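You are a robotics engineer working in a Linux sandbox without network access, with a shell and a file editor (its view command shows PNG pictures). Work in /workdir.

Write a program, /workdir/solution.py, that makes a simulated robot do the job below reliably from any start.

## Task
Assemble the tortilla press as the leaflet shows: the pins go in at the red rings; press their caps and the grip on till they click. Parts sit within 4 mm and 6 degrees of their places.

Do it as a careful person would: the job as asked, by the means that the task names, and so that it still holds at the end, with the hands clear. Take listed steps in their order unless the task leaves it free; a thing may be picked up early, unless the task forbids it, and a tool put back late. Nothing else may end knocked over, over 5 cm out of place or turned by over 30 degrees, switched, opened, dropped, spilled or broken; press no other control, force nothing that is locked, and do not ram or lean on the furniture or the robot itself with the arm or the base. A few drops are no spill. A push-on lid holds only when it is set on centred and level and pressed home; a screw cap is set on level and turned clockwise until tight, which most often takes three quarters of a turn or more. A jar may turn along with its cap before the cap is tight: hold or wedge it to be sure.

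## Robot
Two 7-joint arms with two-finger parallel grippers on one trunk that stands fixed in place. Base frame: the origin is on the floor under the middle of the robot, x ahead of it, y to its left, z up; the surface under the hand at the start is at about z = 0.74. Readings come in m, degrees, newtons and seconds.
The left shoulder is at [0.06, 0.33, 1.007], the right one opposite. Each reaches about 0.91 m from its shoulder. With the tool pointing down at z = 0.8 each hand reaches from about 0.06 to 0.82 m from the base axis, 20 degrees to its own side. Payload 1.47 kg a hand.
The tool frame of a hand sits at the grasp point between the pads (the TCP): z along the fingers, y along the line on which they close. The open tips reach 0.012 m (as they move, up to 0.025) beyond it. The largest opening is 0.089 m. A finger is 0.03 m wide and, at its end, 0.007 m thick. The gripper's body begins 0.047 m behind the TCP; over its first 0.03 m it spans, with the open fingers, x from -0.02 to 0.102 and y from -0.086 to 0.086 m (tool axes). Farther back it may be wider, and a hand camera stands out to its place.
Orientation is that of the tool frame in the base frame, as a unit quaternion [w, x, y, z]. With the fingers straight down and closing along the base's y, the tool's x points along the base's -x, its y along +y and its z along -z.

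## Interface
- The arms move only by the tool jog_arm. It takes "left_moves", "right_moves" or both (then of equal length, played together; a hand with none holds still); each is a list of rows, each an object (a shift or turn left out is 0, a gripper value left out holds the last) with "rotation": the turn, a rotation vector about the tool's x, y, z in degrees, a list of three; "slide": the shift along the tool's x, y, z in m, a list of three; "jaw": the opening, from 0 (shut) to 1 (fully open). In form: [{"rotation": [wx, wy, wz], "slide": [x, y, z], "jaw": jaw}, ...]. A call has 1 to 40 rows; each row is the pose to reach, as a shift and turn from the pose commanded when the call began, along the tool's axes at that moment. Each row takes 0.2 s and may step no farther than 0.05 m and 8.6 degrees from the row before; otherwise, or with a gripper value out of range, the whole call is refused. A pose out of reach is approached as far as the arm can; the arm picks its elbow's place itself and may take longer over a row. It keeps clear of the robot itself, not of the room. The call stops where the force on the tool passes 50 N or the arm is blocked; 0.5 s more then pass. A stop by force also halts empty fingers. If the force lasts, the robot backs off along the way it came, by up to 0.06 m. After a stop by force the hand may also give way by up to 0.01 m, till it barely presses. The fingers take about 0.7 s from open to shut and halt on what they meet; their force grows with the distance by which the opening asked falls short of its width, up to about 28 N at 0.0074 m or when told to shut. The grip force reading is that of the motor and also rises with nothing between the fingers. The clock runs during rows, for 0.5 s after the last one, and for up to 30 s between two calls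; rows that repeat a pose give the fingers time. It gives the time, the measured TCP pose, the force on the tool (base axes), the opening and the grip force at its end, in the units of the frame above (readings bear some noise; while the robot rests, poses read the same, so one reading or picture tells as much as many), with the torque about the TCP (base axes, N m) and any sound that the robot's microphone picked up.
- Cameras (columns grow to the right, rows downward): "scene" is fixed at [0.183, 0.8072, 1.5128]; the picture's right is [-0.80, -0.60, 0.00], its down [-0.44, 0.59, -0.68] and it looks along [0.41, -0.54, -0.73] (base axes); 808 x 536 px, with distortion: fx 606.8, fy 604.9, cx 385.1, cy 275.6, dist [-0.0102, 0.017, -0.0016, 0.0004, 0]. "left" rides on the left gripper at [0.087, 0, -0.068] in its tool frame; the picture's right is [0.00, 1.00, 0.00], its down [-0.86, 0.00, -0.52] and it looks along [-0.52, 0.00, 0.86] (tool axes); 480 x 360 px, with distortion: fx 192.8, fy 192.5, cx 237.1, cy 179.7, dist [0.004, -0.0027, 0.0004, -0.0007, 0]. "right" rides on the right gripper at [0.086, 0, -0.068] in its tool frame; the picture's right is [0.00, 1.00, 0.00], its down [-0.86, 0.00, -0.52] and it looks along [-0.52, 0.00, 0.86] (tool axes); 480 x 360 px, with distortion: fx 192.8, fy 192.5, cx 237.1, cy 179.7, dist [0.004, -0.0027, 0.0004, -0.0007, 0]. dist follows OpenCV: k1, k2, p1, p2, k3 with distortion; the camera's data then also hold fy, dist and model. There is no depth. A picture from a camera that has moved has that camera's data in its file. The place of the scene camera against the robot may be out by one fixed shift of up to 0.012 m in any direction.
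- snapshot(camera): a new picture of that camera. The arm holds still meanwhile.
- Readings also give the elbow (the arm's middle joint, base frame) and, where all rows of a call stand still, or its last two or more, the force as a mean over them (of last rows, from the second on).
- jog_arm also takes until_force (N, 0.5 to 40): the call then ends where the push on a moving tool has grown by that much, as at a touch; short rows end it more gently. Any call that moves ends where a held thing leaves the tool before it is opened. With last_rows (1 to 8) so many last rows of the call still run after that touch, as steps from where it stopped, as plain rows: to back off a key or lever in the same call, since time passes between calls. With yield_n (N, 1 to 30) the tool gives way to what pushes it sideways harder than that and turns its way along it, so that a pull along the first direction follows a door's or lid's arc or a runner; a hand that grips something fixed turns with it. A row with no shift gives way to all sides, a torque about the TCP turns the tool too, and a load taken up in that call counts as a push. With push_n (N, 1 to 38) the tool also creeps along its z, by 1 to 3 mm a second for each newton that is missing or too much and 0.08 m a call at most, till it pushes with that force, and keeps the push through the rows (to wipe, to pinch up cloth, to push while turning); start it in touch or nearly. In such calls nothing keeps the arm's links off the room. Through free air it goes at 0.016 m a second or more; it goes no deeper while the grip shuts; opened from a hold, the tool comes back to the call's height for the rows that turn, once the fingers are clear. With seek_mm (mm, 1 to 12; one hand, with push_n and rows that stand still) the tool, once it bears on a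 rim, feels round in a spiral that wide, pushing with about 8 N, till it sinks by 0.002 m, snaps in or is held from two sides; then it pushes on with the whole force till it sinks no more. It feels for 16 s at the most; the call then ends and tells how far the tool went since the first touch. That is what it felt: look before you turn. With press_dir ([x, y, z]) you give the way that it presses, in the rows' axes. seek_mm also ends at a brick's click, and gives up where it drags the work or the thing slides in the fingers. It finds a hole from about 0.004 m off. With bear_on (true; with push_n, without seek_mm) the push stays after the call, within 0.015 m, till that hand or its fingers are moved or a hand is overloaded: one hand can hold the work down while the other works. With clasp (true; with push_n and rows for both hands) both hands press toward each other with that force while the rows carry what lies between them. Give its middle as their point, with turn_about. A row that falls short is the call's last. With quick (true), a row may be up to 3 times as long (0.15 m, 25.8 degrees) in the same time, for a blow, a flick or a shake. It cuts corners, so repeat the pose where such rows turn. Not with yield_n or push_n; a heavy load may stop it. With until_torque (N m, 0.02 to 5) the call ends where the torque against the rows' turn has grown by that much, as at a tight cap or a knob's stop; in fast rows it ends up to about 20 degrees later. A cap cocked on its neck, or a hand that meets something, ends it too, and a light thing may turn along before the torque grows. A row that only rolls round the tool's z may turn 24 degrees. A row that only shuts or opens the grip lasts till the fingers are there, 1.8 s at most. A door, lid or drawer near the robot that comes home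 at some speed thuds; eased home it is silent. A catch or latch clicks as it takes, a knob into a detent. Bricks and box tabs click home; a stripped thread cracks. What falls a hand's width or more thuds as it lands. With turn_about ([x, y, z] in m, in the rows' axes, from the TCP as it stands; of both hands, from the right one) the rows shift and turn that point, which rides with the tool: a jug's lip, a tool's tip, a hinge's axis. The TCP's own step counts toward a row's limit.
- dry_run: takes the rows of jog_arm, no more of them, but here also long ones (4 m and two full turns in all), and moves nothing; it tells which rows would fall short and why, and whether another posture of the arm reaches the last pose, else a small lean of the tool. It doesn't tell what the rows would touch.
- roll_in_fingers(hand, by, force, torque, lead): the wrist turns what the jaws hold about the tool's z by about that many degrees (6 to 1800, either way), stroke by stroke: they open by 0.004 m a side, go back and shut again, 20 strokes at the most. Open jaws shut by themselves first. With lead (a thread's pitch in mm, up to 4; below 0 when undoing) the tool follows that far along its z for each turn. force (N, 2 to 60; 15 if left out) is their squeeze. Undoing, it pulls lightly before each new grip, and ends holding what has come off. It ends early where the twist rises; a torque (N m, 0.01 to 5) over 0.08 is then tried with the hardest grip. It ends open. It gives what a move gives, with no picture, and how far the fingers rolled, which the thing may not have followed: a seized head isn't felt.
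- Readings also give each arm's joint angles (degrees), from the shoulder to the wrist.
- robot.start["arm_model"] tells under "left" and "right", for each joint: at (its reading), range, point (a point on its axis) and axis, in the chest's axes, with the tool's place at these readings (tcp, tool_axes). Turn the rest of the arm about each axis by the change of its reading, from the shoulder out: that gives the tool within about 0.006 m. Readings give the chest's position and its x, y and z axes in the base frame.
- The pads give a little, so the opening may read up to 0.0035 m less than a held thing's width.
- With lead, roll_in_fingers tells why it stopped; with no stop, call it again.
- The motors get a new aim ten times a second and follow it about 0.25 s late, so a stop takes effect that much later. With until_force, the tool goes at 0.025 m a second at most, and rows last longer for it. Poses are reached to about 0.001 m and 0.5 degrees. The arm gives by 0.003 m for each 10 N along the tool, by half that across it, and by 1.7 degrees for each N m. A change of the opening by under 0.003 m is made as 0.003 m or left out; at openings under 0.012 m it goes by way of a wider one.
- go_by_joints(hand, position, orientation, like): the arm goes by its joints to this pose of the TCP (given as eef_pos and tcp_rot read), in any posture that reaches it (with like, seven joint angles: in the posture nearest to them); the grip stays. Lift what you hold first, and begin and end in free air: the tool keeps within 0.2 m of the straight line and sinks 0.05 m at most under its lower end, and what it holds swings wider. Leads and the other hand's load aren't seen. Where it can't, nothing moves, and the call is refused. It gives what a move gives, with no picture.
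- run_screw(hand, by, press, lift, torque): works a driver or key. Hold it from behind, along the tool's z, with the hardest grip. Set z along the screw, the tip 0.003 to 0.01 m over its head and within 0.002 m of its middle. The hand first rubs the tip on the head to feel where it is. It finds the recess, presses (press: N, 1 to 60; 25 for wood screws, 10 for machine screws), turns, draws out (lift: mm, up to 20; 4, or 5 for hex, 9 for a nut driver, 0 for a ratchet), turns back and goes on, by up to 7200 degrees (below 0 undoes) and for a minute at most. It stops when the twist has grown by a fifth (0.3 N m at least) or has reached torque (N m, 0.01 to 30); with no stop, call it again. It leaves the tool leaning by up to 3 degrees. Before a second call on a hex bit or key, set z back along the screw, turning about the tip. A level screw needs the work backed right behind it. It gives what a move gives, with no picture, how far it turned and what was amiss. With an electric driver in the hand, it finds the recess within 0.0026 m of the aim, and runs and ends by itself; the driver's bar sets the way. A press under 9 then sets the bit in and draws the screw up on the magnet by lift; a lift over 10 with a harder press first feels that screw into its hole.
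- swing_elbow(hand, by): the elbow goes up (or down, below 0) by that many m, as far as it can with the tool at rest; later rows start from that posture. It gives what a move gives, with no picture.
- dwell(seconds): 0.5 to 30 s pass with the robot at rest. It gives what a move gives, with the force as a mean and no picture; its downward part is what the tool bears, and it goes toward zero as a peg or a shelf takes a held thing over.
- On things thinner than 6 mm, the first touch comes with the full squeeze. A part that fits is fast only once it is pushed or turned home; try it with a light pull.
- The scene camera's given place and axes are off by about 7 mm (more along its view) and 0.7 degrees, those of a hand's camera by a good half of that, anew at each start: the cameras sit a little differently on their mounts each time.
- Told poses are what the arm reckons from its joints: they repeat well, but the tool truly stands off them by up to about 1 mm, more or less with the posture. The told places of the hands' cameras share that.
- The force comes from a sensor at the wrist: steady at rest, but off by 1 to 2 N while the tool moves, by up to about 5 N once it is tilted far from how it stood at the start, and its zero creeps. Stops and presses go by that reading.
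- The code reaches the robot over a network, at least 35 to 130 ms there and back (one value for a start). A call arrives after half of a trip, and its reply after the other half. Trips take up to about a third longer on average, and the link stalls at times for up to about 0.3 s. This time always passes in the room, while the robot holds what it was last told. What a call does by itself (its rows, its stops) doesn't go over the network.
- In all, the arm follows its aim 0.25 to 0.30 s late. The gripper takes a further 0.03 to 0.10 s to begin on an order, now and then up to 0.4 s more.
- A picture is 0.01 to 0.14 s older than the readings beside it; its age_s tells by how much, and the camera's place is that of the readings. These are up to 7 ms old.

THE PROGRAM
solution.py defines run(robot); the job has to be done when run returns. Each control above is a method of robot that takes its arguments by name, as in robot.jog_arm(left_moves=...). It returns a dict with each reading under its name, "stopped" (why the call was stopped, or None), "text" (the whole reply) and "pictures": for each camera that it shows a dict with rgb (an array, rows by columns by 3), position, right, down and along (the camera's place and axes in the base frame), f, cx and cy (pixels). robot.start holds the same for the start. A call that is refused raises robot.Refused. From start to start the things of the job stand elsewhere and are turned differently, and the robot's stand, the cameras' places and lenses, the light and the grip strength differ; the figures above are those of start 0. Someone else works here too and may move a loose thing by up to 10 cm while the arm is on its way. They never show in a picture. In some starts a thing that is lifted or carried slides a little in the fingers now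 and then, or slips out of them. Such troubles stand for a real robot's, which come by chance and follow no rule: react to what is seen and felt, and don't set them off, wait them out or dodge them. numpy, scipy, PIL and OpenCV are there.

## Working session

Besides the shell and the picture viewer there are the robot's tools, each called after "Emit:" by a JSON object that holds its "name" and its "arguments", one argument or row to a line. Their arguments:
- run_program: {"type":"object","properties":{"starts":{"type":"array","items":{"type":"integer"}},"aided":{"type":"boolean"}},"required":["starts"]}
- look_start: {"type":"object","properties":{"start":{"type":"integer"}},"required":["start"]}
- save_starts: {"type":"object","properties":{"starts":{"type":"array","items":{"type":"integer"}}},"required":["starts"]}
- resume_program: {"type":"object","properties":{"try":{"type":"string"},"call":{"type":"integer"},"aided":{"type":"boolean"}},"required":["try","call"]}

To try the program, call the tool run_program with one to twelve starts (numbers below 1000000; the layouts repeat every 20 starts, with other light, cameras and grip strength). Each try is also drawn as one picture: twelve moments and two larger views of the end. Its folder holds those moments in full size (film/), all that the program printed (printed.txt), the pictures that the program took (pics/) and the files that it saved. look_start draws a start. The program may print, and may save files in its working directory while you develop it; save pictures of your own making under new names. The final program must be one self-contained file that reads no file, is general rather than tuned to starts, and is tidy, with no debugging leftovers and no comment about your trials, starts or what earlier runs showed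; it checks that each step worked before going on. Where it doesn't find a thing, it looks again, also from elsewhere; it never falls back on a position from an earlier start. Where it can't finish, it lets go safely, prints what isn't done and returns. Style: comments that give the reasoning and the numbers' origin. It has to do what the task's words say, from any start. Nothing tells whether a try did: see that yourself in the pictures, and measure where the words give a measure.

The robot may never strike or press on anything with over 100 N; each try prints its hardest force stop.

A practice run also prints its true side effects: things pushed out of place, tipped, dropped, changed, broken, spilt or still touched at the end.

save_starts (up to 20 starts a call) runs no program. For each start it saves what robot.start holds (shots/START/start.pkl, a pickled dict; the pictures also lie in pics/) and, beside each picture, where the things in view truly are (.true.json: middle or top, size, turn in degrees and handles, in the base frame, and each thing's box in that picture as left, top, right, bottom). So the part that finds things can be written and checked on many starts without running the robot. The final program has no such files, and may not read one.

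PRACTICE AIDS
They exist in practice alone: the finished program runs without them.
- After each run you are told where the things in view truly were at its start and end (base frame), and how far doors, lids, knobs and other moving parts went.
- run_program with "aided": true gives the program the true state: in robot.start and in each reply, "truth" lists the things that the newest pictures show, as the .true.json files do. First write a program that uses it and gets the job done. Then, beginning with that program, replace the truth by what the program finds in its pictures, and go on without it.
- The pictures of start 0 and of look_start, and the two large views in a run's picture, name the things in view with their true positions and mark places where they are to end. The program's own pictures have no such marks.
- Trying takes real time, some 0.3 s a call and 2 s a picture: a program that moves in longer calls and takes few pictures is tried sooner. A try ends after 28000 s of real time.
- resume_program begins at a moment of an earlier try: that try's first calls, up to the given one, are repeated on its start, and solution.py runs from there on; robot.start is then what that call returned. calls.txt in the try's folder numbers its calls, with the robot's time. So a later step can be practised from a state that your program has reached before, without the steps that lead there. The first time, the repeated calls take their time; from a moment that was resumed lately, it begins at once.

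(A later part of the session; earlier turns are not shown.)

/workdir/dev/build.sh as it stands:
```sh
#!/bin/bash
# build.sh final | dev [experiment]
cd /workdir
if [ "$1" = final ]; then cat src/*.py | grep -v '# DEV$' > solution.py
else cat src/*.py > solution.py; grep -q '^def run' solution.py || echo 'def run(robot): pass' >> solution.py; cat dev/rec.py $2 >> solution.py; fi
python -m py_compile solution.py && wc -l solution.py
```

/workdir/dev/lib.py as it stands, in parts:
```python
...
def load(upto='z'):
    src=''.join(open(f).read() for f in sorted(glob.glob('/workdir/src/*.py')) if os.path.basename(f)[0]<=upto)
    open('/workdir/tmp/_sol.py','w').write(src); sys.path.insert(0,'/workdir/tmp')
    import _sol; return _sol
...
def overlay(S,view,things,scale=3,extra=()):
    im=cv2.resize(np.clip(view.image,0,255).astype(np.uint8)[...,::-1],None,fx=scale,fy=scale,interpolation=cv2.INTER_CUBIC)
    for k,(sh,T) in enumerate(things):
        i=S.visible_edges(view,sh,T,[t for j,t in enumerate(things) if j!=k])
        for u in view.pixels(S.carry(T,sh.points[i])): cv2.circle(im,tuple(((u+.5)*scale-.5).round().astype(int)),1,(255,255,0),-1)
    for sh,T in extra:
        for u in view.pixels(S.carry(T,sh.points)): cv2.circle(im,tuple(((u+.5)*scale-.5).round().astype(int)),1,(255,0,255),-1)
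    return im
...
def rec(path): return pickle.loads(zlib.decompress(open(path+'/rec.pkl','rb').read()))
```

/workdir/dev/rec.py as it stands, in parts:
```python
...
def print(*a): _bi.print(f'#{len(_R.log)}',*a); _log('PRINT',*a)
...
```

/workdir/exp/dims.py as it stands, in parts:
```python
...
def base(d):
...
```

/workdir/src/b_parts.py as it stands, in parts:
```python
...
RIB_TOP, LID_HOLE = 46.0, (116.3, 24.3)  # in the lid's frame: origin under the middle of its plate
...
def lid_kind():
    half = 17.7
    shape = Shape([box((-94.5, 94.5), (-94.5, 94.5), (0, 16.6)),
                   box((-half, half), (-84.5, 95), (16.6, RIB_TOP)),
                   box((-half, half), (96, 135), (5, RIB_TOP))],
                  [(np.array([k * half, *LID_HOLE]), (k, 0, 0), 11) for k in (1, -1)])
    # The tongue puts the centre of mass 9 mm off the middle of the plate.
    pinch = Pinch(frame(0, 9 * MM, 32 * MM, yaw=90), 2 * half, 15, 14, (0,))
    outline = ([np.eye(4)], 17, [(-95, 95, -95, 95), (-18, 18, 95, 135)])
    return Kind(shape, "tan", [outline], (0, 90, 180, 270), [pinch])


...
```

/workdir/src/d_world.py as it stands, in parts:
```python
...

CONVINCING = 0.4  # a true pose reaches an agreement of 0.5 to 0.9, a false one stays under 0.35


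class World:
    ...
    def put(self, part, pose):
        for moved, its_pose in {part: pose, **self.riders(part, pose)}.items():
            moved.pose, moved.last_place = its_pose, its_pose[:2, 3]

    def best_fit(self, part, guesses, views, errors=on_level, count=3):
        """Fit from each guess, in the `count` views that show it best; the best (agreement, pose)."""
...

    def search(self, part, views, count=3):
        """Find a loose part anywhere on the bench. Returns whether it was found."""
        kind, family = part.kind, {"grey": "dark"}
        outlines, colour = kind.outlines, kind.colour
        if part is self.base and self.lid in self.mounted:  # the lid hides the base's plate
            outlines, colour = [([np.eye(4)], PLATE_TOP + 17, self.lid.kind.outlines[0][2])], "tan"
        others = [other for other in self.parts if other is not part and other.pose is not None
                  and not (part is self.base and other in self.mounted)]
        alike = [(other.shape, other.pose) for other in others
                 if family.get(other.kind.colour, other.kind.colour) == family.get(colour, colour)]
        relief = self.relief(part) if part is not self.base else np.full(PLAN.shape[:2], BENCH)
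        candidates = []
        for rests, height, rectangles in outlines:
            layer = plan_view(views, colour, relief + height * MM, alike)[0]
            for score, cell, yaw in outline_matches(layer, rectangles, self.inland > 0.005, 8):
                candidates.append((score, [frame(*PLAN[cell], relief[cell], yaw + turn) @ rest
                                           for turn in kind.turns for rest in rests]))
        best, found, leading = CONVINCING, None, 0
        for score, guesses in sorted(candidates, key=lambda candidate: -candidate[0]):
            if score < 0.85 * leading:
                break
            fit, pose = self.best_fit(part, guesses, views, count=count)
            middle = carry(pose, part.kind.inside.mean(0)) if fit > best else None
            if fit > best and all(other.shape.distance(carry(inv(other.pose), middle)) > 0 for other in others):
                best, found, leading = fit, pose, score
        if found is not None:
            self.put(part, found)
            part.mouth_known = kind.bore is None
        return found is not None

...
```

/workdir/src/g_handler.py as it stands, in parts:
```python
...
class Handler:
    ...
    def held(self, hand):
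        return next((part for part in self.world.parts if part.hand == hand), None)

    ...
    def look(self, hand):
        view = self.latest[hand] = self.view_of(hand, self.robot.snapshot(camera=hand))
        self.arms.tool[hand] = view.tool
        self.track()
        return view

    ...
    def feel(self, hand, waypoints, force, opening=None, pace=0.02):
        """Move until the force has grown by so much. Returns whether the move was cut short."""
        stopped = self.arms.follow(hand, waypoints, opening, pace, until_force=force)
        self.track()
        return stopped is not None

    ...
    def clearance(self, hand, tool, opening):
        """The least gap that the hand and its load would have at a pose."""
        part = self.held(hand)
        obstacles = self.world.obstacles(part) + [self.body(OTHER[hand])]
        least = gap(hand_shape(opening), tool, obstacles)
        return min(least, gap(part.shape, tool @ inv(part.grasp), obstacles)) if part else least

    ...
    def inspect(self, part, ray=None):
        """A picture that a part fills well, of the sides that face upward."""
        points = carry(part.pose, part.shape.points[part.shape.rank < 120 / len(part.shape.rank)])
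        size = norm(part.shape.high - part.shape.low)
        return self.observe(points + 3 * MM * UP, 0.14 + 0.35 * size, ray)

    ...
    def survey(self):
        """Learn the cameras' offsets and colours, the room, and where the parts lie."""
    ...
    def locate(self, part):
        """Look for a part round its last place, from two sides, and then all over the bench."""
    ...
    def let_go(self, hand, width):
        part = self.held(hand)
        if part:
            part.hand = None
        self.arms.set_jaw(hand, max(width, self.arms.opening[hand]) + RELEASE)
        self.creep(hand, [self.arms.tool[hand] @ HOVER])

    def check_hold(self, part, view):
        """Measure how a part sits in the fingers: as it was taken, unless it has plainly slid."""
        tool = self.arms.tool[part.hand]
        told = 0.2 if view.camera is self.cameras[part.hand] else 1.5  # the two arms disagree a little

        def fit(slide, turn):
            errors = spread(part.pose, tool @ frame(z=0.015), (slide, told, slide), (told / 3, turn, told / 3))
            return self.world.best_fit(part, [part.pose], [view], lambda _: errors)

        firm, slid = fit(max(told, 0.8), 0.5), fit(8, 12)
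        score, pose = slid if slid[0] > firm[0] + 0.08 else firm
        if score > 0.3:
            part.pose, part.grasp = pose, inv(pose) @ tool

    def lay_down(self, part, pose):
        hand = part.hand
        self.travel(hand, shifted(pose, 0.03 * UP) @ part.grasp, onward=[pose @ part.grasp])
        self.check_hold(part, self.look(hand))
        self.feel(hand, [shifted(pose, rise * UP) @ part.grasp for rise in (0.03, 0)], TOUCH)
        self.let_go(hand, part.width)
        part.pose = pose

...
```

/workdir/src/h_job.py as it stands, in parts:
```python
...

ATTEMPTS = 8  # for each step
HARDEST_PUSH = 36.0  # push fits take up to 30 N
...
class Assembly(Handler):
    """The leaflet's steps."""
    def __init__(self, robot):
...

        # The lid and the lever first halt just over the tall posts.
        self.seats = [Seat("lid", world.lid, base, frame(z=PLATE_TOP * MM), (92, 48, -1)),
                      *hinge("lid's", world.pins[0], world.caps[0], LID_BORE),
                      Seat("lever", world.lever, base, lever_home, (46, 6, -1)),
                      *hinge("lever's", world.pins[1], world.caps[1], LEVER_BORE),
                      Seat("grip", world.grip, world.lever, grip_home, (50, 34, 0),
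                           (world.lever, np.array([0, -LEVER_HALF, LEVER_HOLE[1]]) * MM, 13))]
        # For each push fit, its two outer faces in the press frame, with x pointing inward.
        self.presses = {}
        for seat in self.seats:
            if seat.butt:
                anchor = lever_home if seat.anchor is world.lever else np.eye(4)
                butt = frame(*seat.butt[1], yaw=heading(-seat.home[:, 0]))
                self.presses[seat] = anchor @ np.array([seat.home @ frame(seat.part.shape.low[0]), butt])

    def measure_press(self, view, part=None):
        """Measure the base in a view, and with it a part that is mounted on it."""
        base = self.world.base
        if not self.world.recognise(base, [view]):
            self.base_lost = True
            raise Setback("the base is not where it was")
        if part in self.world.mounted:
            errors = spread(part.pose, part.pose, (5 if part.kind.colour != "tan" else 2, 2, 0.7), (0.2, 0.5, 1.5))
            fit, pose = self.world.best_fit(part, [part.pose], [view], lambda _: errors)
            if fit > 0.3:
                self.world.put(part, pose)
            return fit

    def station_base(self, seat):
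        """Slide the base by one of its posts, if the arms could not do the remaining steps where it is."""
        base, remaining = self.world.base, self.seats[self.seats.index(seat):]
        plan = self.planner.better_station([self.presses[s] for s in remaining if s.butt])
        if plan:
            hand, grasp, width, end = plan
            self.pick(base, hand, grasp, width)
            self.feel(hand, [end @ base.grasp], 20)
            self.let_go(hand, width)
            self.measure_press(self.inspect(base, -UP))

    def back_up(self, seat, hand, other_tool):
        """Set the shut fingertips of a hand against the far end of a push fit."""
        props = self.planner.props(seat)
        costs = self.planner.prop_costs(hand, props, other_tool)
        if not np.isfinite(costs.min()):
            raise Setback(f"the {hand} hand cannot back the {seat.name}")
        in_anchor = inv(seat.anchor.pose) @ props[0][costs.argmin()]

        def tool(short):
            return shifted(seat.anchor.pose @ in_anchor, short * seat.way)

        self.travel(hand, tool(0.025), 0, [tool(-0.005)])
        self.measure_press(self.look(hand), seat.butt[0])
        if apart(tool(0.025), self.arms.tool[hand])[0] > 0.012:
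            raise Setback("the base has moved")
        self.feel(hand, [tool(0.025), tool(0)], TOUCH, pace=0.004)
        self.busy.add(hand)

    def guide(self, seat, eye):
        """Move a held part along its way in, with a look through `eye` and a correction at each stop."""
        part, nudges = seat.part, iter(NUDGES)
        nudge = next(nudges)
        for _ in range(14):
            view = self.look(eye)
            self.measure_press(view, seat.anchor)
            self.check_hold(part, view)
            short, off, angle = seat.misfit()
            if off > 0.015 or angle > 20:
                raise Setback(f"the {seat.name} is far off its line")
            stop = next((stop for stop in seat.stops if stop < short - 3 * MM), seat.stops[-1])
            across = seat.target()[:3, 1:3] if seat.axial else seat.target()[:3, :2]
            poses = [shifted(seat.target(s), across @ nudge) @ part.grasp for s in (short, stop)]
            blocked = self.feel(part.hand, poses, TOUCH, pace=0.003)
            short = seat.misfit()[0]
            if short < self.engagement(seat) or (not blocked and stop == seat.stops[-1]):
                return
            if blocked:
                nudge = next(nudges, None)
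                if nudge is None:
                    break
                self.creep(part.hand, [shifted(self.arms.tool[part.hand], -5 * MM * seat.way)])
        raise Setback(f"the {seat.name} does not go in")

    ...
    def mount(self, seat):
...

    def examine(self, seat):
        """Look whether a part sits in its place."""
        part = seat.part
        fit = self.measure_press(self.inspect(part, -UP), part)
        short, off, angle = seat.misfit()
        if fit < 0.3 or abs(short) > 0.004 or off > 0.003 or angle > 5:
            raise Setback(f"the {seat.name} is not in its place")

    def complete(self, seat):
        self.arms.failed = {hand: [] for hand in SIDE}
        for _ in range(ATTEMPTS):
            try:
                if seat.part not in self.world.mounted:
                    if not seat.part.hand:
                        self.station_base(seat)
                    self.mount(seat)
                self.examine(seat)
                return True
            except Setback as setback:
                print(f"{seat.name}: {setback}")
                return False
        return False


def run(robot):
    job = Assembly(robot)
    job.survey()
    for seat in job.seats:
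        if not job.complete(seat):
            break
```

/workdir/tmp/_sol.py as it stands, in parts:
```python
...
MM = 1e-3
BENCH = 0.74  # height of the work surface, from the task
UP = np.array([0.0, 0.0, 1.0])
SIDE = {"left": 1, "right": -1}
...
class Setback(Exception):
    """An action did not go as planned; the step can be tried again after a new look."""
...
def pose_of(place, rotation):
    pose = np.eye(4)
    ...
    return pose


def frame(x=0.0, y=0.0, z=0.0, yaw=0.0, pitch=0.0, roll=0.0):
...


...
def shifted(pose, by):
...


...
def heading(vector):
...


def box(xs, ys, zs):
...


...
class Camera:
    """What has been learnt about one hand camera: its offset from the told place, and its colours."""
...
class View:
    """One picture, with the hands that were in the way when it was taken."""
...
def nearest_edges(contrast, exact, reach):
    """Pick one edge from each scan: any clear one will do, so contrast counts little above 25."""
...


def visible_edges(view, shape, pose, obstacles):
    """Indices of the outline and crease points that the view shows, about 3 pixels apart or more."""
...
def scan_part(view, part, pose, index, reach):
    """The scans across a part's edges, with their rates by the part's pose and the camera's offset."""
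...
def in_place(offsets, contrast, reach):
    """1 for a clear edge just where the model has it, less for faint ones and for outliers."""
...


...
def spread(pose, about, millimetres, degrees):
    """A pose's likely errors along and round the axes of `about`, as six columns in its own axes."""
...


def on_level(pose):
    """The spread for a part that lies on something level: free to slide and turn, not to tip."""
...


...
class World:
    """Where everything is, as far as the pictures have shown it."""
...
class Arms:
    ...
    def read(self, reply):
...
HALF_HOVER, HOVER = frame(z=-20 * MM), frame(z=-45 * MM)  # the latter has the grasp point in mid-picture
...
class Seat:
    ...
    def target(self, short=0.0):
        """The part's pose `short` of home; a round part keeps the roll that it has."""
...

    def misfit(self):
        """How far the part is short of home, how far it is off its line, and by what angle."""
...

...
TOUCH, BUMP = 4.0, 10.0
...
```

View /workdir/tmp/a.png

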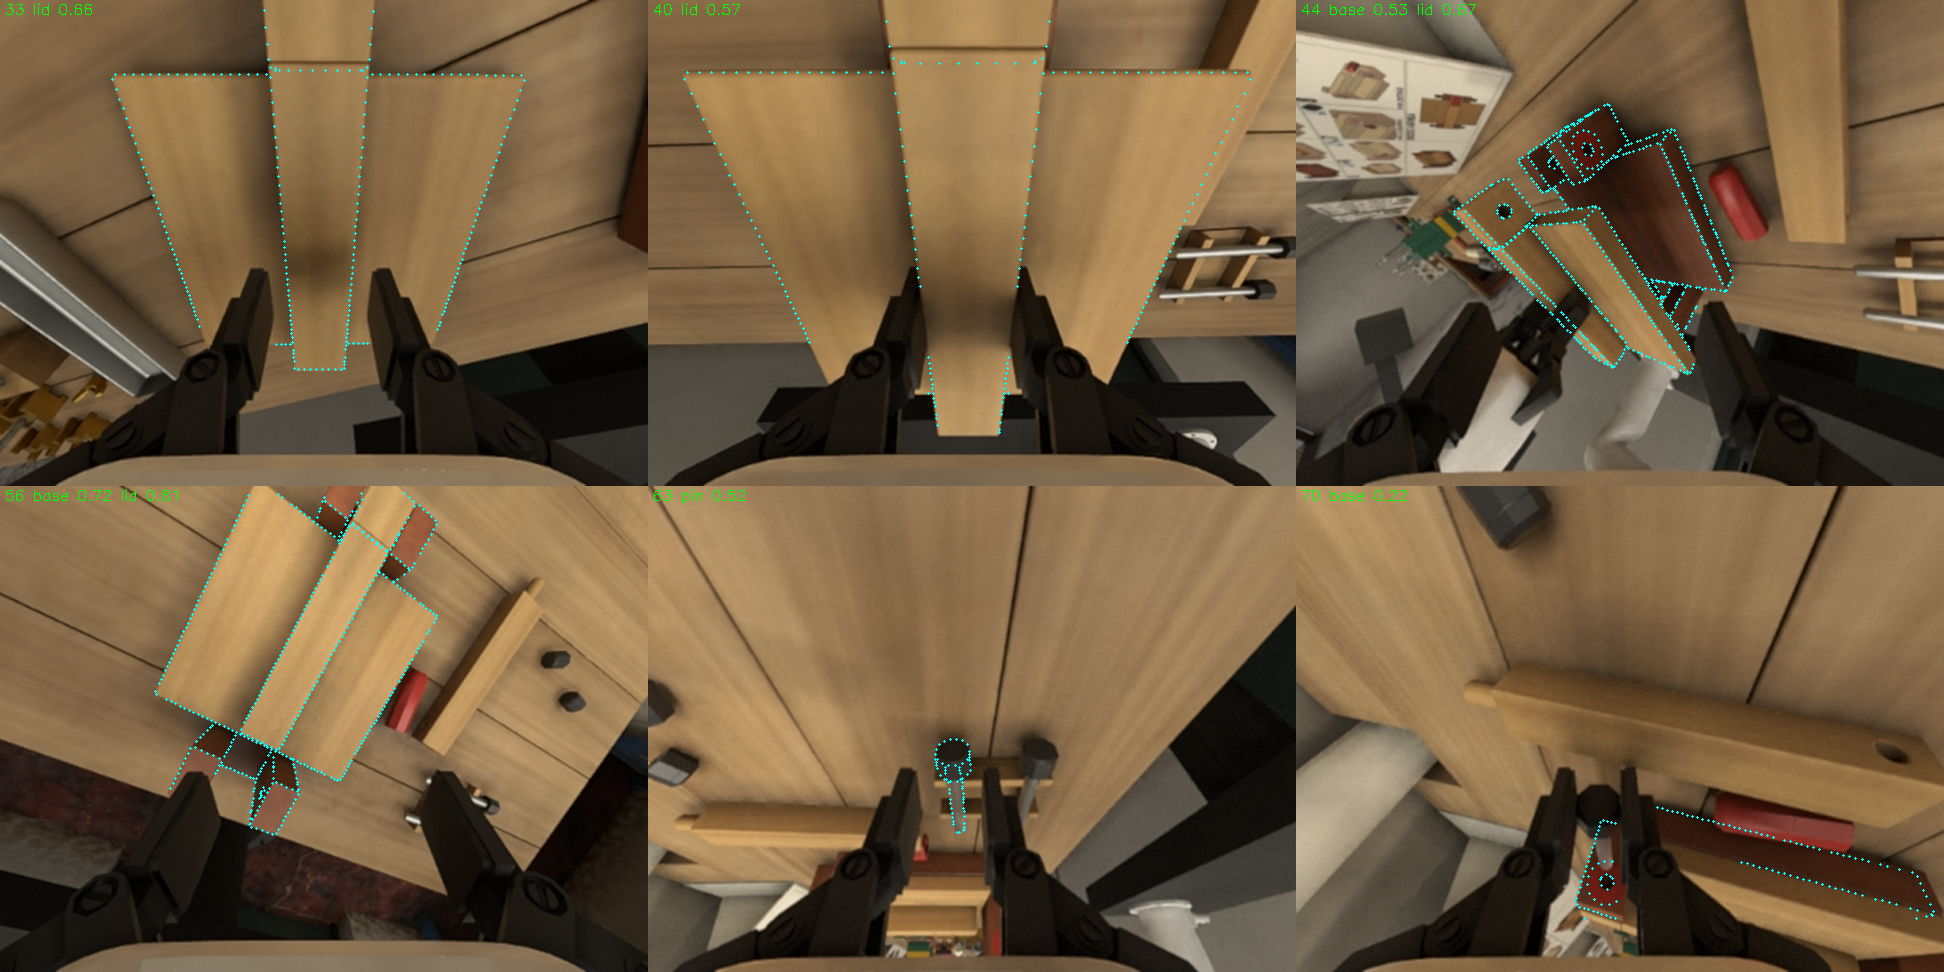

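```bash
cd /workdir; cat > dev/t8.py <<'E'
import sys; sys.path.insert(0,'dev')
from lib import *
S=load('h'); globals().update({k:v for k,v in vars(S).items() if not k.startswith('__')})
ims=[]
for d,n in (('runs/006_start23',70),('runs/006_start28',71)):
    s,log=rec(d); fits=pickle.load(open(d+'/fits.pkl','rb')); w=World(); c=log[n-1][1]['camera']
    f=[f for f in fits if f[1]==[n] and f[3]=='base'][0]; cam=Camera(); cam.offset=f[2][0]; v=View(log[n-1][2]['pictures'][c],cam,.021)
    lid=[f for f in fits if f[3]=='lid'][-1][5]; pin=[f for f in fits if f[3]=='pin'][-1][5]
    tool=[x[2] for x in log[:n] if x[0]=='jog_arm' and len(x[1][c+'_moves'] if c+'_moves' in x[1] else [])==2][-1]; w_,x,y,z=tool[c+'_tcp_rot']; T=pose_of(tool[c+'_eef_pos'],Rotation.from_quat([x,y,z,w_]))
    pin=v.tool@inv(T)@pin
    th=[(w.base.shape,f[6]),(w.lid.shape,lid),(w.pins[0].shape,pin)]
    i=visible_edges(v,w.base.shape,f[6],th[1:]); sc,_,_=scan_part(v,w.base,f[6],i,3); o,con=nearest_edges(*sc,3); print(len(i),np.percentile(con,[10,30,50,70,90]).round(),np.percentile(abs(o),[10,30,50,70,90]).round(1),in_place(o,con,3).mean())
    v.image=255*(v.image/255)**.6
    ims.append(overlay(S,v,th,4)[180*4:350*4,(140 if n==70 else 0)*4:][:,:1400])
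cv2.imwrite('tmp/a.png',np.vstack([i[:,:1360] for i in ims]))
E
python dev/t8.py
```

```text
113 [ 4.  6. 10. 20. 42.] [0.1 0.3 0.5 1.6 2.8] 0.29282227949082895
104 [ 9. 27. 36. 38. 43.] [0.1 0.6 1.  2.4 2.7] 0.3400977293637636
```

View /workdir/tmp/a.png

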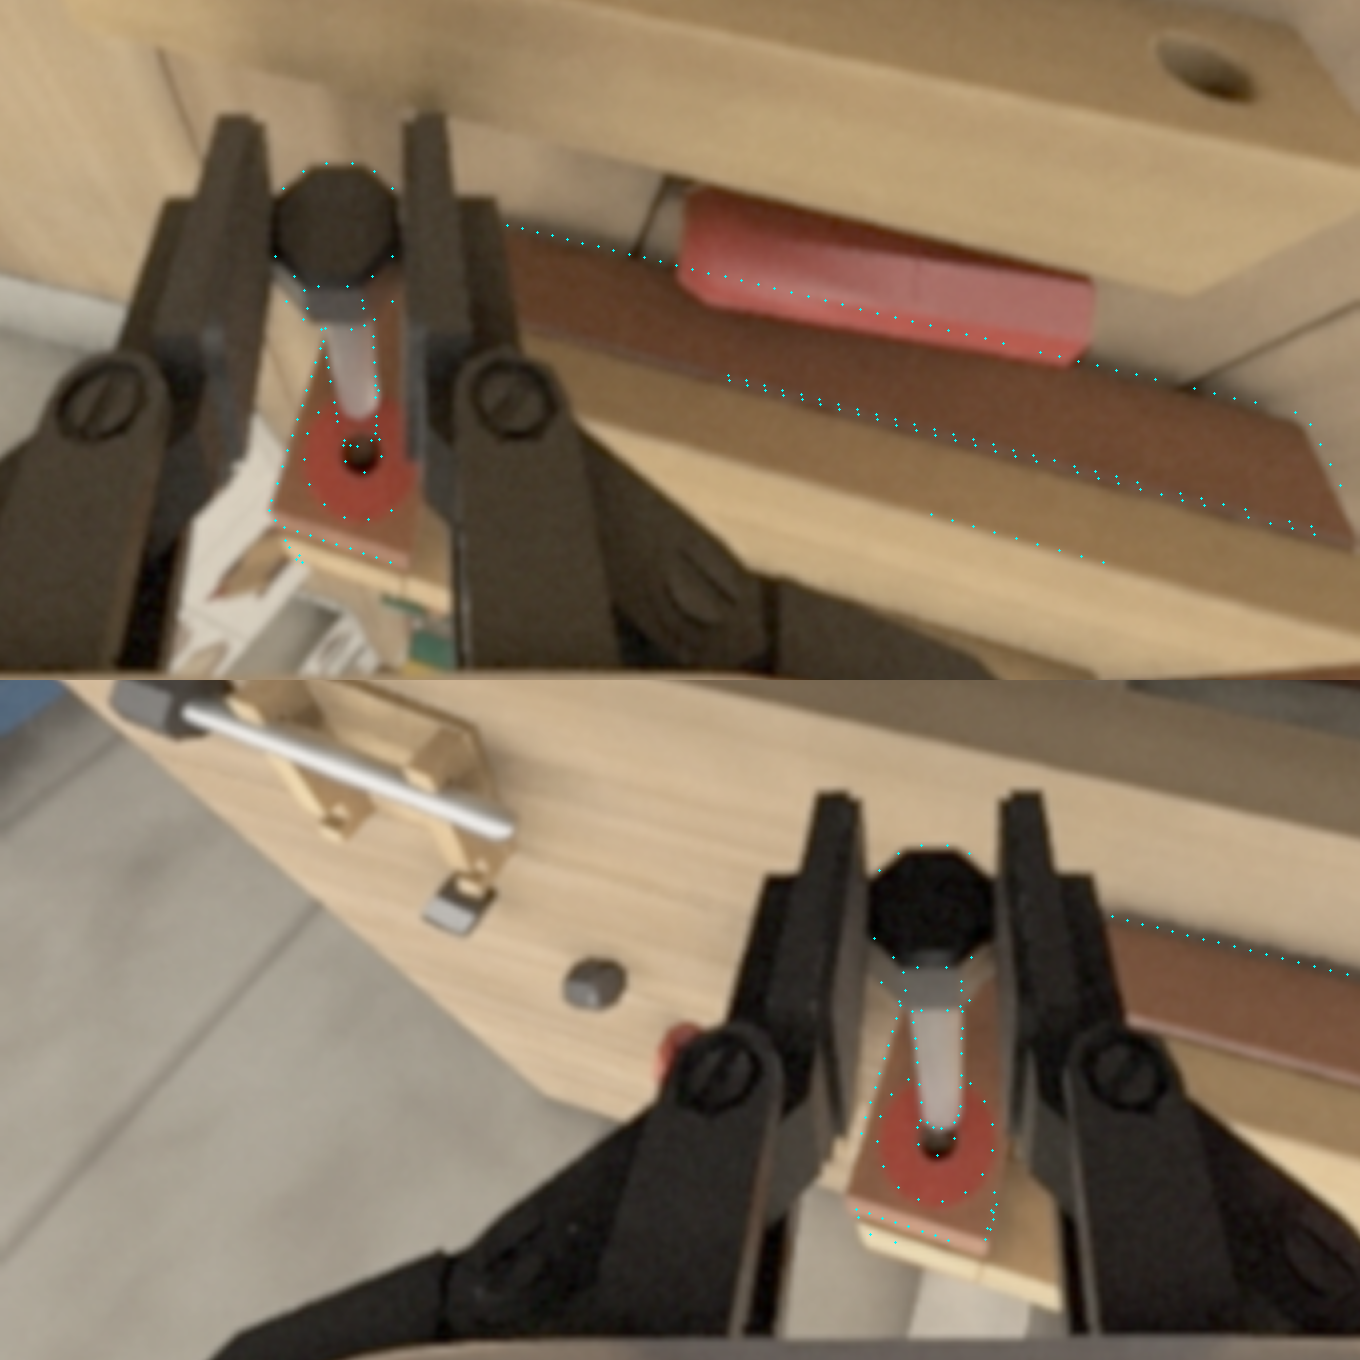

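```bash
cd /workdir; python - <<'E'
p='src/b_parts.py'; s=open(p).read()
s=s.replace("box((-half, half), (-84.5, 95), (16.6, RIB_TOP)),","box((-half, half), (-84.5, 98), (16.6, RIB_TOP)),").replace("box((-half, half), (96, 135), (5, RIB_TOP))]","box((-half, half), (99.3, 135), (5, RIB_TOP))]")
open(p,'w').write(s)

p='src/d_world.py'; s=open(p).read()
s=s.replace('''    def search(self, part''','''    def refit(self, part, guess, views, firm, loose):
        """Fit with small errors, unless the views plainly say that the part has shifted by large ones."""
        near, far = (self.best_fit(part, [guess], views, lambda _: errors) for errors in (firm, loose))
        return far if far[0] > max(near[0] + 0.08, FAIR) else near

    def search(self, part''')
s=s.replace('''CONVINCING = 0.4  # a true pose reaches an agreement of 0.5 to 0.9, a false one stays under 0.35
''','''# In a good view a true pose reaches an agreement of 0.5 to 0.9, and a false one stays under 0.35.
# A grazing view past the fingers gives less, and can only bear out a pose that is already known.
CONVINCING, FAIR = 0.4, 0.25
''')
open(p,'w').write(s)

p='src/g_handler.py'; s=open(p).read()
old=s[s.index('        def fit(slide, turn):'):s.index('    def lay_down(')]
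s=s.replace(old,'''        firm, loose = (spread(part.pose, tool @ frame(z=0.015), (slide, told, slide), (told / 3, turn, told / 3))
                       for slide, turn in ((max(told, 0.8), 0.7), (8, 12)))
        fit, pose = self.world.refit(part, part.pose, [view], firm, loose)
        if fit > FAIR:
            part.pose, part.grasp = pose, inv(pose) @ tool

''')
s=s.replace("the two arms disagree a little\n\n","the two arms disagree a little\n")
open(p,'w').write(s)

p='src/h_job.py'; s=open(p).read()
old=s[s.index('    def measure_press('):s.index('    def station_base(')]
s=s.replace(old,'''    def measure_base(self, view):
        """Measure the base as this arm sees it: a little tilt takes up the error of the arm's told pose."""
        world, base = self.world, self.world.base
        level = frame(*base.pose[:2, 3], BENCH, heading(base.pose[:, 0]))
        firm = spread(level, view.tool, (1.2,) * 3, (0.3,) * 3)
        fit, pose = world.refit(base, level, [view], firm, on_level(level))
        if fit > FAIR:
            world.put(base, pose)
        elif not world.search(base, [view]):
            self.base_lost = True
            raise Setback("the base is not where it was")

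    def measure_seated(self, seat, view):
        """Measure a part that was left in its seat. Returns whether it is to be seen there."""
        guess = seat.target(max(0, seat.misfit()[0]) * seat.axial)
        if seat.axial:
            firm, loose = (spread(guess, guess, (along, 0.6, 0.6), (20, 0.7, 0.7)) for along in (2.5, 14))
        else:
            firm = spread(guess, guess, (2.5, 2.5, 0.5), (0.4, 0.2, 1.5))
            loose = spread(guess, guess, (6, 6, 6), (4, 4, 4))
        fit, pose = self.world.refit(seat.part, guess, [view], firm, loose)
        if fit > FAIR:
            self.world.put(seat.part, pose)
        return fit > FAIR

    def seat_of(self, part):
        return next(seat for seat in self.seats if seat.part is part)

''')
s=s.replace("self.measure_press(self.inspect(base, -UP))","self.measure_base(self.inspect(base, -UP))")
s=s.replace('''        self.measure_press(self.look(hand), seat.butt[0])
''','''        self.measure_base(self.look(hand))
''')
s=s.replace('''            self.measure_press(view, seat.anchor)
''','''            self.measure_base(view)
            if seat.anchor is not self.world.base:
                self.measure_seated(self.seat_of(seat.anchor), view)
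''')
old=s[s.index('    def examine('):]
s=s.replace(old,'''    def examine(self, seat):
        """Look whether a part sits in its place; if not, it counts as loose again."""
        part, view = seat.part, self.inspect(seat.part, -UP)
        self.measure_base(view)
        for earlier in self.seats[:self.seats.index(seat)]:
            if not earlier.axial:
                self.measure_seated(earlier, view)
        seen = self.measure_seated(seat, view)
        short, off, angle = seat.misfit()
        if not seen or short > self.tolerance(seat) or off > 0.0025 or angle > 4:
            self.world.mounted.remove(part)
            if not seen:
                part.pose = None
            raise Setback("it is not in its place")

    def tolerance(self, seat):
        return (8 if seat.part.name == "pin" else 3) * MM

    def recover(self, seat):
        """After a setback, draw both hands back from the press; a held part stays held."""
        for hand in SIDE:
            tool = self.arms.tool[hand]
            if hand == seat.part.hand:
                short, off, _ = seat.misfit()
                if off < 0.015 and short < seat.stops[0]:
                    self.feel(hand, [shifted(tool, (short - seat.stops[0]) * seat.way)], 20)
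            elif self.held(hand):
                self.let_go(hand, self.held(hand).width)
            elif self.clearance(hand, tool, self.arms.opening[hand]) < 0.008:
                self.feel(hand, [tool @ HOVER], 20)

    def complete(self, seat):
        self.arms.failed = {hand: [] for hand in SIDE}
        for attempt in range(ATTEMPTS):
            try:
                self.busy = set()
                if attempt:
                    self.recover(seat)
                if self.base_lost or self.world.base.pose is None:
                    self.locate(self.world.base)
                    self.base_lost = False
                if seat.part not in self.world.mounted:
                    if not seat.part.hand:
                        self.station_base(seat)
                    self.mount(seat)
                self.examine(seat)
                return True
            except Setback as setback:
                print(f"{seat.name}: {setback}")
        return False


def run(robot):
    job = Assembly(robot)
    job.survey()
    for seat in job.seats:
        if not job.complete(seat):
            break
''')
s=s.replace("        # For each push fit, its two outer","        self.base_lost = False\n        # For each push fit, its two outer")
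s=s.replace("ATTEMPTS = 8","ATTEMPTS = 3")
open(p,'w').write(s)
E
dev/build.sh dev
```

```text
1903 solution.py
```

Emit:
{"name": "run_program", "arguments": {
  "starts": [23,28]
}}

```text
start 23: the program ran to its end; ended at 249 s after 132 calls; force stops 0; side effects: press pin1 is still touched; picture: runs/007_start23/film.png
truly, at the start (base frame, m): press base middle [0.584, 0.074, 0.796], turned -91.0 degrees; press lid middle [0.586, 0.352, 0.763], turned -112.0 degrees; press lever middle [0.674, -0.118, 0.754], turned -94.0 degrees; hinge pin middle [0.475, -0.19, 0.76], turned -87.0 degrees; hinge pin middle [0.529, -0.188, 0.76], turned -87.0 degrees; lever grip middle [0.597, -0.058, 0.752], turned -82.0 degrees; end cap middle [0.704, -0.269, 0.751], turned 0.0 degrees; end cap middle [0.731, -0.208, 0.751], turned 40.0 degrees; pin rest middle [0.502, -0.184, 0.75], turned -87.0 degrees
truly, at the end (base frame, m): press base middle [0.584, 0.074, 0.796], turned -91.0 degrees; press lid middle [0.604, 0.075, 0.793], turned -91.0 degrees; press lever middle [0.674, -0.118, 0.754], turned -94.0 degrees; hinge pin middle [0.475, -0.19, 0.76], turned -106.0 degrees; hinge pin middle [0.698, 0.01, 0.795], turned 179.0 degrees; lever grip middle [0.597, -0.058, 0.752], turned -82.0 degrees; pin rest middle [0.502, -0.184, 0.75], turned -87.0 degrees; pressure knob middle [0.56, 0.645, 0.779], turned -90.0 degrees; drip pan middle [0.575, 0.555, 0.752], turned 0.0 degrees; parts board middle [0.56, 0.705, 0.758], turned -90.0 degrees; crank handle middle [0.675, 0.651, 0.752], turned 148.0 degrees; wringer crank middle [0.677, 0.74, 0.751], turned 0.0 degrees; tortilla press leaflet middle [0.874, 0.348, 0.873], turned -86.0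 degrees
#88 lid's pin: the base is not where it was
#110 lid's pin: the base is not where it was
#132 lid's pin: the base is not where it was
#132 calls 132 real 342 cpu 22

start 28: the program ran to its end; ended at 214 s after 98 calls; force stops 0; side effects: press pin1 is still touched; picture: runs/007_start28/film.png
truly, at the start (base frame, m): press base middle [0.519, 0.132, 0.796], turned -178.0 degrees; press lid middle [0.538, 0.407, 0.763], turned -179.0 degrees; press lever middle [0.612, -0.051, 0.754], turned -94.0 degrees; hinge pin middle [0.422, -0.184, 0.76], turned -104.0 degrees; hinge pin middle [0.474, -0.197, 0.76], turned -104.0 degrees; lever grip middle [0.682, -0.136, 0.752], turned -107.0 degrees; end cap middle [0.596, -0.159, 0.751], turned 34.0 degrees; end cap middle [0.544, -0.206, 0.751], turned -21.0 degrees; pin rest middle [0.449, -0.185, 0.75], turned -104.0 degrees
truly, at the end (base frame, m): press base middle [0.519, 0.132, 0.796], turned -178.0 degrees; press lid middle [0.521, 0.112, 0.793], turned -179.0 degrees; press lever middle [0.612, -0.051, 0.754], turned -94.0 degrees; hinge pin middle [0.422, -0.184, 0.76], turned -122.0 degrees; hinge pin middle [0.405, 0.009, 0.794], turned 92.0 degrees; lever grip middle [0.682, -0.136, 0.752], turned -107.0 degrees; end cap middle [0.596, -0.159, 0.751], turned 34.0 degrees; end cap middle [0.544, -0.206, 0.751], turned -21.0 degrees; pin rest middle [0.449, -0.185, 0.75], turned -104.0 degrees; pressure knob middle [0.56, 0.695, 0.779], turned -90.0 degrees; drip pan middle [0.575, 0.605, 0.752], turned 0.0 degrees; parts board middle [0.56, 0.755, 0.758], turned -90.0 degrees; crank handle middle [0.675, 0.701, 0.752], turned 148.0 degrees
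#75 lid's pin: the base is not where it was
#88 lid's pin: the base is not where it was
#98 lid's pin: the base is not where it was
#98 calls 98 real 277 cpu 20
```

```bash
cd /workdir; cat > dev/lg.sh <<'E'
#!/bin/bash
# lg.sh dir from_pattern [lines] [width]
sed -n "/$2/,\$p" runs/$1/log.txt | grep -v "go_by" | sed 's/stopped in row \([0-9]*\) ([a-z]* hand): the force on the tool changed by as much as was asked.*/TOUCH \1/; s/ el\[.*\] *$//; s/, /,/g; s/   */ /g' | head -${3:-80} | cut -c1-${4:-150}
E
chmod +x dev/lg.sh; dev/lg.sh 007_start23 "PICK pin" 62; dev/lg.sh 007_start28 "PICK pin" 32
```

```text
 PICK pin
 # 63 t136 jog L [401.1,520.9,999.8] 130/0 w88.7 F[-0.01,-0.07,0.14]
 # 66 t144 jog R [531.9,-265.1,890.1] 93/15 w29.5 F[-0.17,-0.59,0.42]
 # 67 t147 jog 10.0 R [532.5,-265.6,820.5] 92/15 w29.5 F[-0.14,-0.74,0.51] 
 # 68 snap right
 fit pin 0.49 [0.9,-0.4,-0.1] [0.0,0.0,0.5]
 # 69 t151 jog 10.0 R [532.4,-251.7,776.3] 93/15 w29.5 F[-0.15,-0.46,0.22] 
 # 70 t152 jog R [532.4,-251.8,776.4] 93/15 w21.2 F[-0.27,-0.59,0.31]
 # 71 t158 jog 10.0 R [532.9,-252.0,902.5] 93/15 w21.2 F[-0.21,-0.73,-0.14] 
 # 73 t161 jog R [691.4,-111.8,906.6] 91/21 w21.2 F[0.21,-0.79,-0.19]
 # 74 t166 jog 10.0 R [691.8,-111.8,810.4] 91/21 w21.2 F[0.03,-0.97,-0.28] 
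 GUIDE [117.8 0.5 0.2]
 # 75 snap right
 fit base 0.37 [-1.2,0.0,0.4] [-0.2,-0.1,-0.1]
 fit base 0.25 [-4.8,1.0,-0.0] [-0.0,-0.0,-0.9]
 fit pin 0.59 [0.4,0.4,0.3] [0.0,-0.8,0.0]
 fit pin 0.55 [1.0,0.2,0.0] [0.0,-1.6,0.0]
 # 76 t169 jog 4.0 R [692.1,-95.5,809.8] 90/20 w21.2 F[0.0,-1.01,-0.33] 
 # 77 snap right
 fit base 0.28 [-0.1,-0.2,0.1] [-0.2,-0.1,-0.0]
 fit base 0.30 [-3.2,1.2,-0.0] [-0.0,0.0,-2.0]
 fit pin 0.55 [-0.0,0.1,-0.0] [0.0,-0.0,0.0]
 fit pin 0.56 [-0.1,0.1,0.0] [0.0,-0.0,0.0]
 # 78 t171 jog 4.0 R [692.2,-88.3,810.6] 91/21 w21.2 F[-0.6,-1.3,0.0] TOUCH 6
 # 79 t172 jog 10.0 R [692.0,-93.5,810.0] 91/21 w21.2 F[-0.02,-0.9,-0.21] 
 # 80 snap right
 fit base 0.43 [1.0,0.0,-0.5] [0.2,0.2,0.1]
 fit base 0.25 [-1.9,0.9,-0.0] [-0.0,0.0,-1.5]
 fit pin 0.47 [-0.2,0.0,0.2] [0.0,-0.9,0.0]
 fit pin 0.47 [-0.3,0.0,0.2] [0.0,-0.9,0.0]
 # 81 t174 jog 4.0 R [691.5,-91.4,808.8] 90/20 w21.2 F[-0.2,-1.4,-0.1] TOUCH 5
 # 82 t175 jog 10.0 R [690.7,-96.4,809.4] 90/20 w21.2 F[-0.13,-0.9,-0.14] 
 # 83 snap right
 fit base 0.37 [0.5,-0.1,-0.3] [0.1,0.1,0.1]
 fit base 0.26 [-3.1,0.9,-0.1] [-0.0,0.0,-1.5]
 fit pin 0.50 [-0.2,-0.1,0.1] [-0.0,-0.6,-0.0]
 fit pin 0.49 [-0.4,-0.0,0.3] [-0.0,-0.6,-0.0]
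 # 84 t177 jog 4.0 R [693.9,-91.0,810.2] 90/20 w21.2 F[-0.3,-1.8,0.3] TOUCH 7
 # 85 t179 jog 10.0 R [693.1,-95.8,810.2] 90/20 w21.2 F[0.1,-0.93,-0.01] 
 # 86 snap right
 fit base 0.39 [0.7,0.1,-0.0] [0.1,0.1,0.0]
 fit base 0.33 [-3.6,1.2,-0.1] [-0.0,0.0,-1.3]
 fit pin 0.42 [0.2,0.0,-0.2] [0.0,0.3,-0.0]
 fit pin 0.43 [0.3,0.0,-0.2] [0.0,-0.5,0.0]
 # 87 t183 jog 4.0 R [693.0,-54.2,811.5] 90/20 w21.2 F[0.12,-0.92,-0.34] 
 # 88 snap right
 fit base 0.05 [0.0,-1.0,0.0] [0.0,-0.0,89.9]
 fit base 0.01 [-11.2,3.6,-0.2] [0.0,0.0,91.1]
 fit base 0.10 [9.3,-0.6,-0.0] [-0.0,0.0,-87.8]
 fit base 0.08 [5.9,3.4,-0.0] [0.0,-0.0,4.9]
 fit base 0.18 [5.7,-3.5,-0.0] [0.0,0.0,98.2]
PRINT lid's pin: the base is not where it was
 # 89 t188 jog 20 R [691.5,-112.4,811.7] 90/20 w21.2 F[0.02,-0.93,-0.46] 
 LOCATE base
 # 91 t193 jog L [554.0,155.9,929.2] 150/20 w88.7 F[0.4,-0.33,0.0]
 # 92 snap left
 fit base 0.74 [-2.2,0.1,0.2] [-0.0,-0.0,0.8]
 # 94 t197 jog L [399.2,520.0,1000.2] 130/0 w88.7 F[-0.15,-0.02,0.18]
 # 96 t200 jog 10.0 R [694.0,-108.9,810.2] 91/20 w21.2 F[0.2,-0.88,-0.44] 
 GUIDE [118.3 0.4 0.2]
 # 97 snap right
 fit base 0.44 [-0.1,0.1,-1.0] [0.1,0.1,-0.1]
 PICK pin
 # 58 t128 jog L [401.0,520.1,999.6] 130/0 w88.8 F[0.39,0.4,0.14]
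 # 61 t137 jog R [454.8,-272.1,890.5] 75/15 w29.7 F[-0.34,-0.05,0.52]
 # 62 t140 jog 10.0 R [455.0,-272.0,819.8] 76/15 w29.7 F[-0.31,-0.07,0.48] 
 # 63 snap right
 fit pin 0.67 [1.6,0.7,0.0] [-0.0,-0.0,0.1]
 # 64 t144 jog 10.0 R [458.4,-259.3,776.8] 75/15 w29.7 F[-0.36,-0.13,0.51] 
 # 65 t145 jog R [458.4,-259.3,776.7] 75/15 w21.3 F[-0.41,-0.18,0.6]
 # 66 t151 jog 10.0 R [458.1,-259.2,902.6] 75/15 w21.3 F[-0.32,0.06,-0.04] 
 # 68 t158 jog R [388.6,-100.4,930.9] -117/11 w21.3 F[-0.4,-0.01,-0.13]
 # 69 t163 jog R [339.5,14.0,906.7] 3/21 w21.3 F[-0.25,-0.33,-0.25]
 # 70 t168 jog 10.0 R [337.5,13.8,809.3] 4/21 w21.3 F[-0.18,-0.22,-0.39] 
 GUIDE [1.192e+02 6.000e-01 1.000e-01]
 # 71 snap right
 fit base 0.35 [-1.1,-0.7,0.9] [-0.2,-0.0,-0.0]
 fit base 0.49 [6.2,-1.6,0.0] [0.0,0.0,0.1]
 fit pin 0.56 [0.2,0.2,0.0] [-0.0,-0.3,-0.0]
 fit pin 0.55 [0.7,0.2,-0.2] [-0.0,-0.4,-0.0]
 # 72 t170 jog 4.0 R [348.0,16.5,810.9] 4/21 w21.3 F[-0.37,-0.27,-0.36] 
 # 73 snap right
 fit base 0.43 [0.8,-0.3,1.8] [0.1,0.3,0.1]
 fit base 0.11 [-9.4,1.4,-0.0] [0.0,0.0,-0.2]
 fit pin 0.55 [0.1,0.1,0.1] [-0.0,-0.4,-0.0]
 fit pin 0.55 [0.2,0.1,-0.0] [-0.0,-0.5,-0.0]
 # 74 t174 jog 4.0 R [389.4,17.0,811.0] 4/21 w21.3 F[-0.32,-0.99,-0.22] 
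 # 75 snap right
 fit base 0.10 [-5.2,5.2,-0.0] [-0.0,-0.0,-6.2]
 fit base 0.06 [-3.3,-6.6,-0.0] [0.0,0.0,-179.1]
 fit base 0.02 [0.1,9.3,0.0] [0.0,0.0,-179.4]
 fit base 0.07 [-3.8,8.6,0.0] [-0.0,0.0,91.4]
 fit base 0.04 [1.5,4.9,0.0] [0.0,-0.0,-176.0]
 fit base 0.14 [-11.6,0.7,-0.1] [0.0,-0.0,1.7]
```

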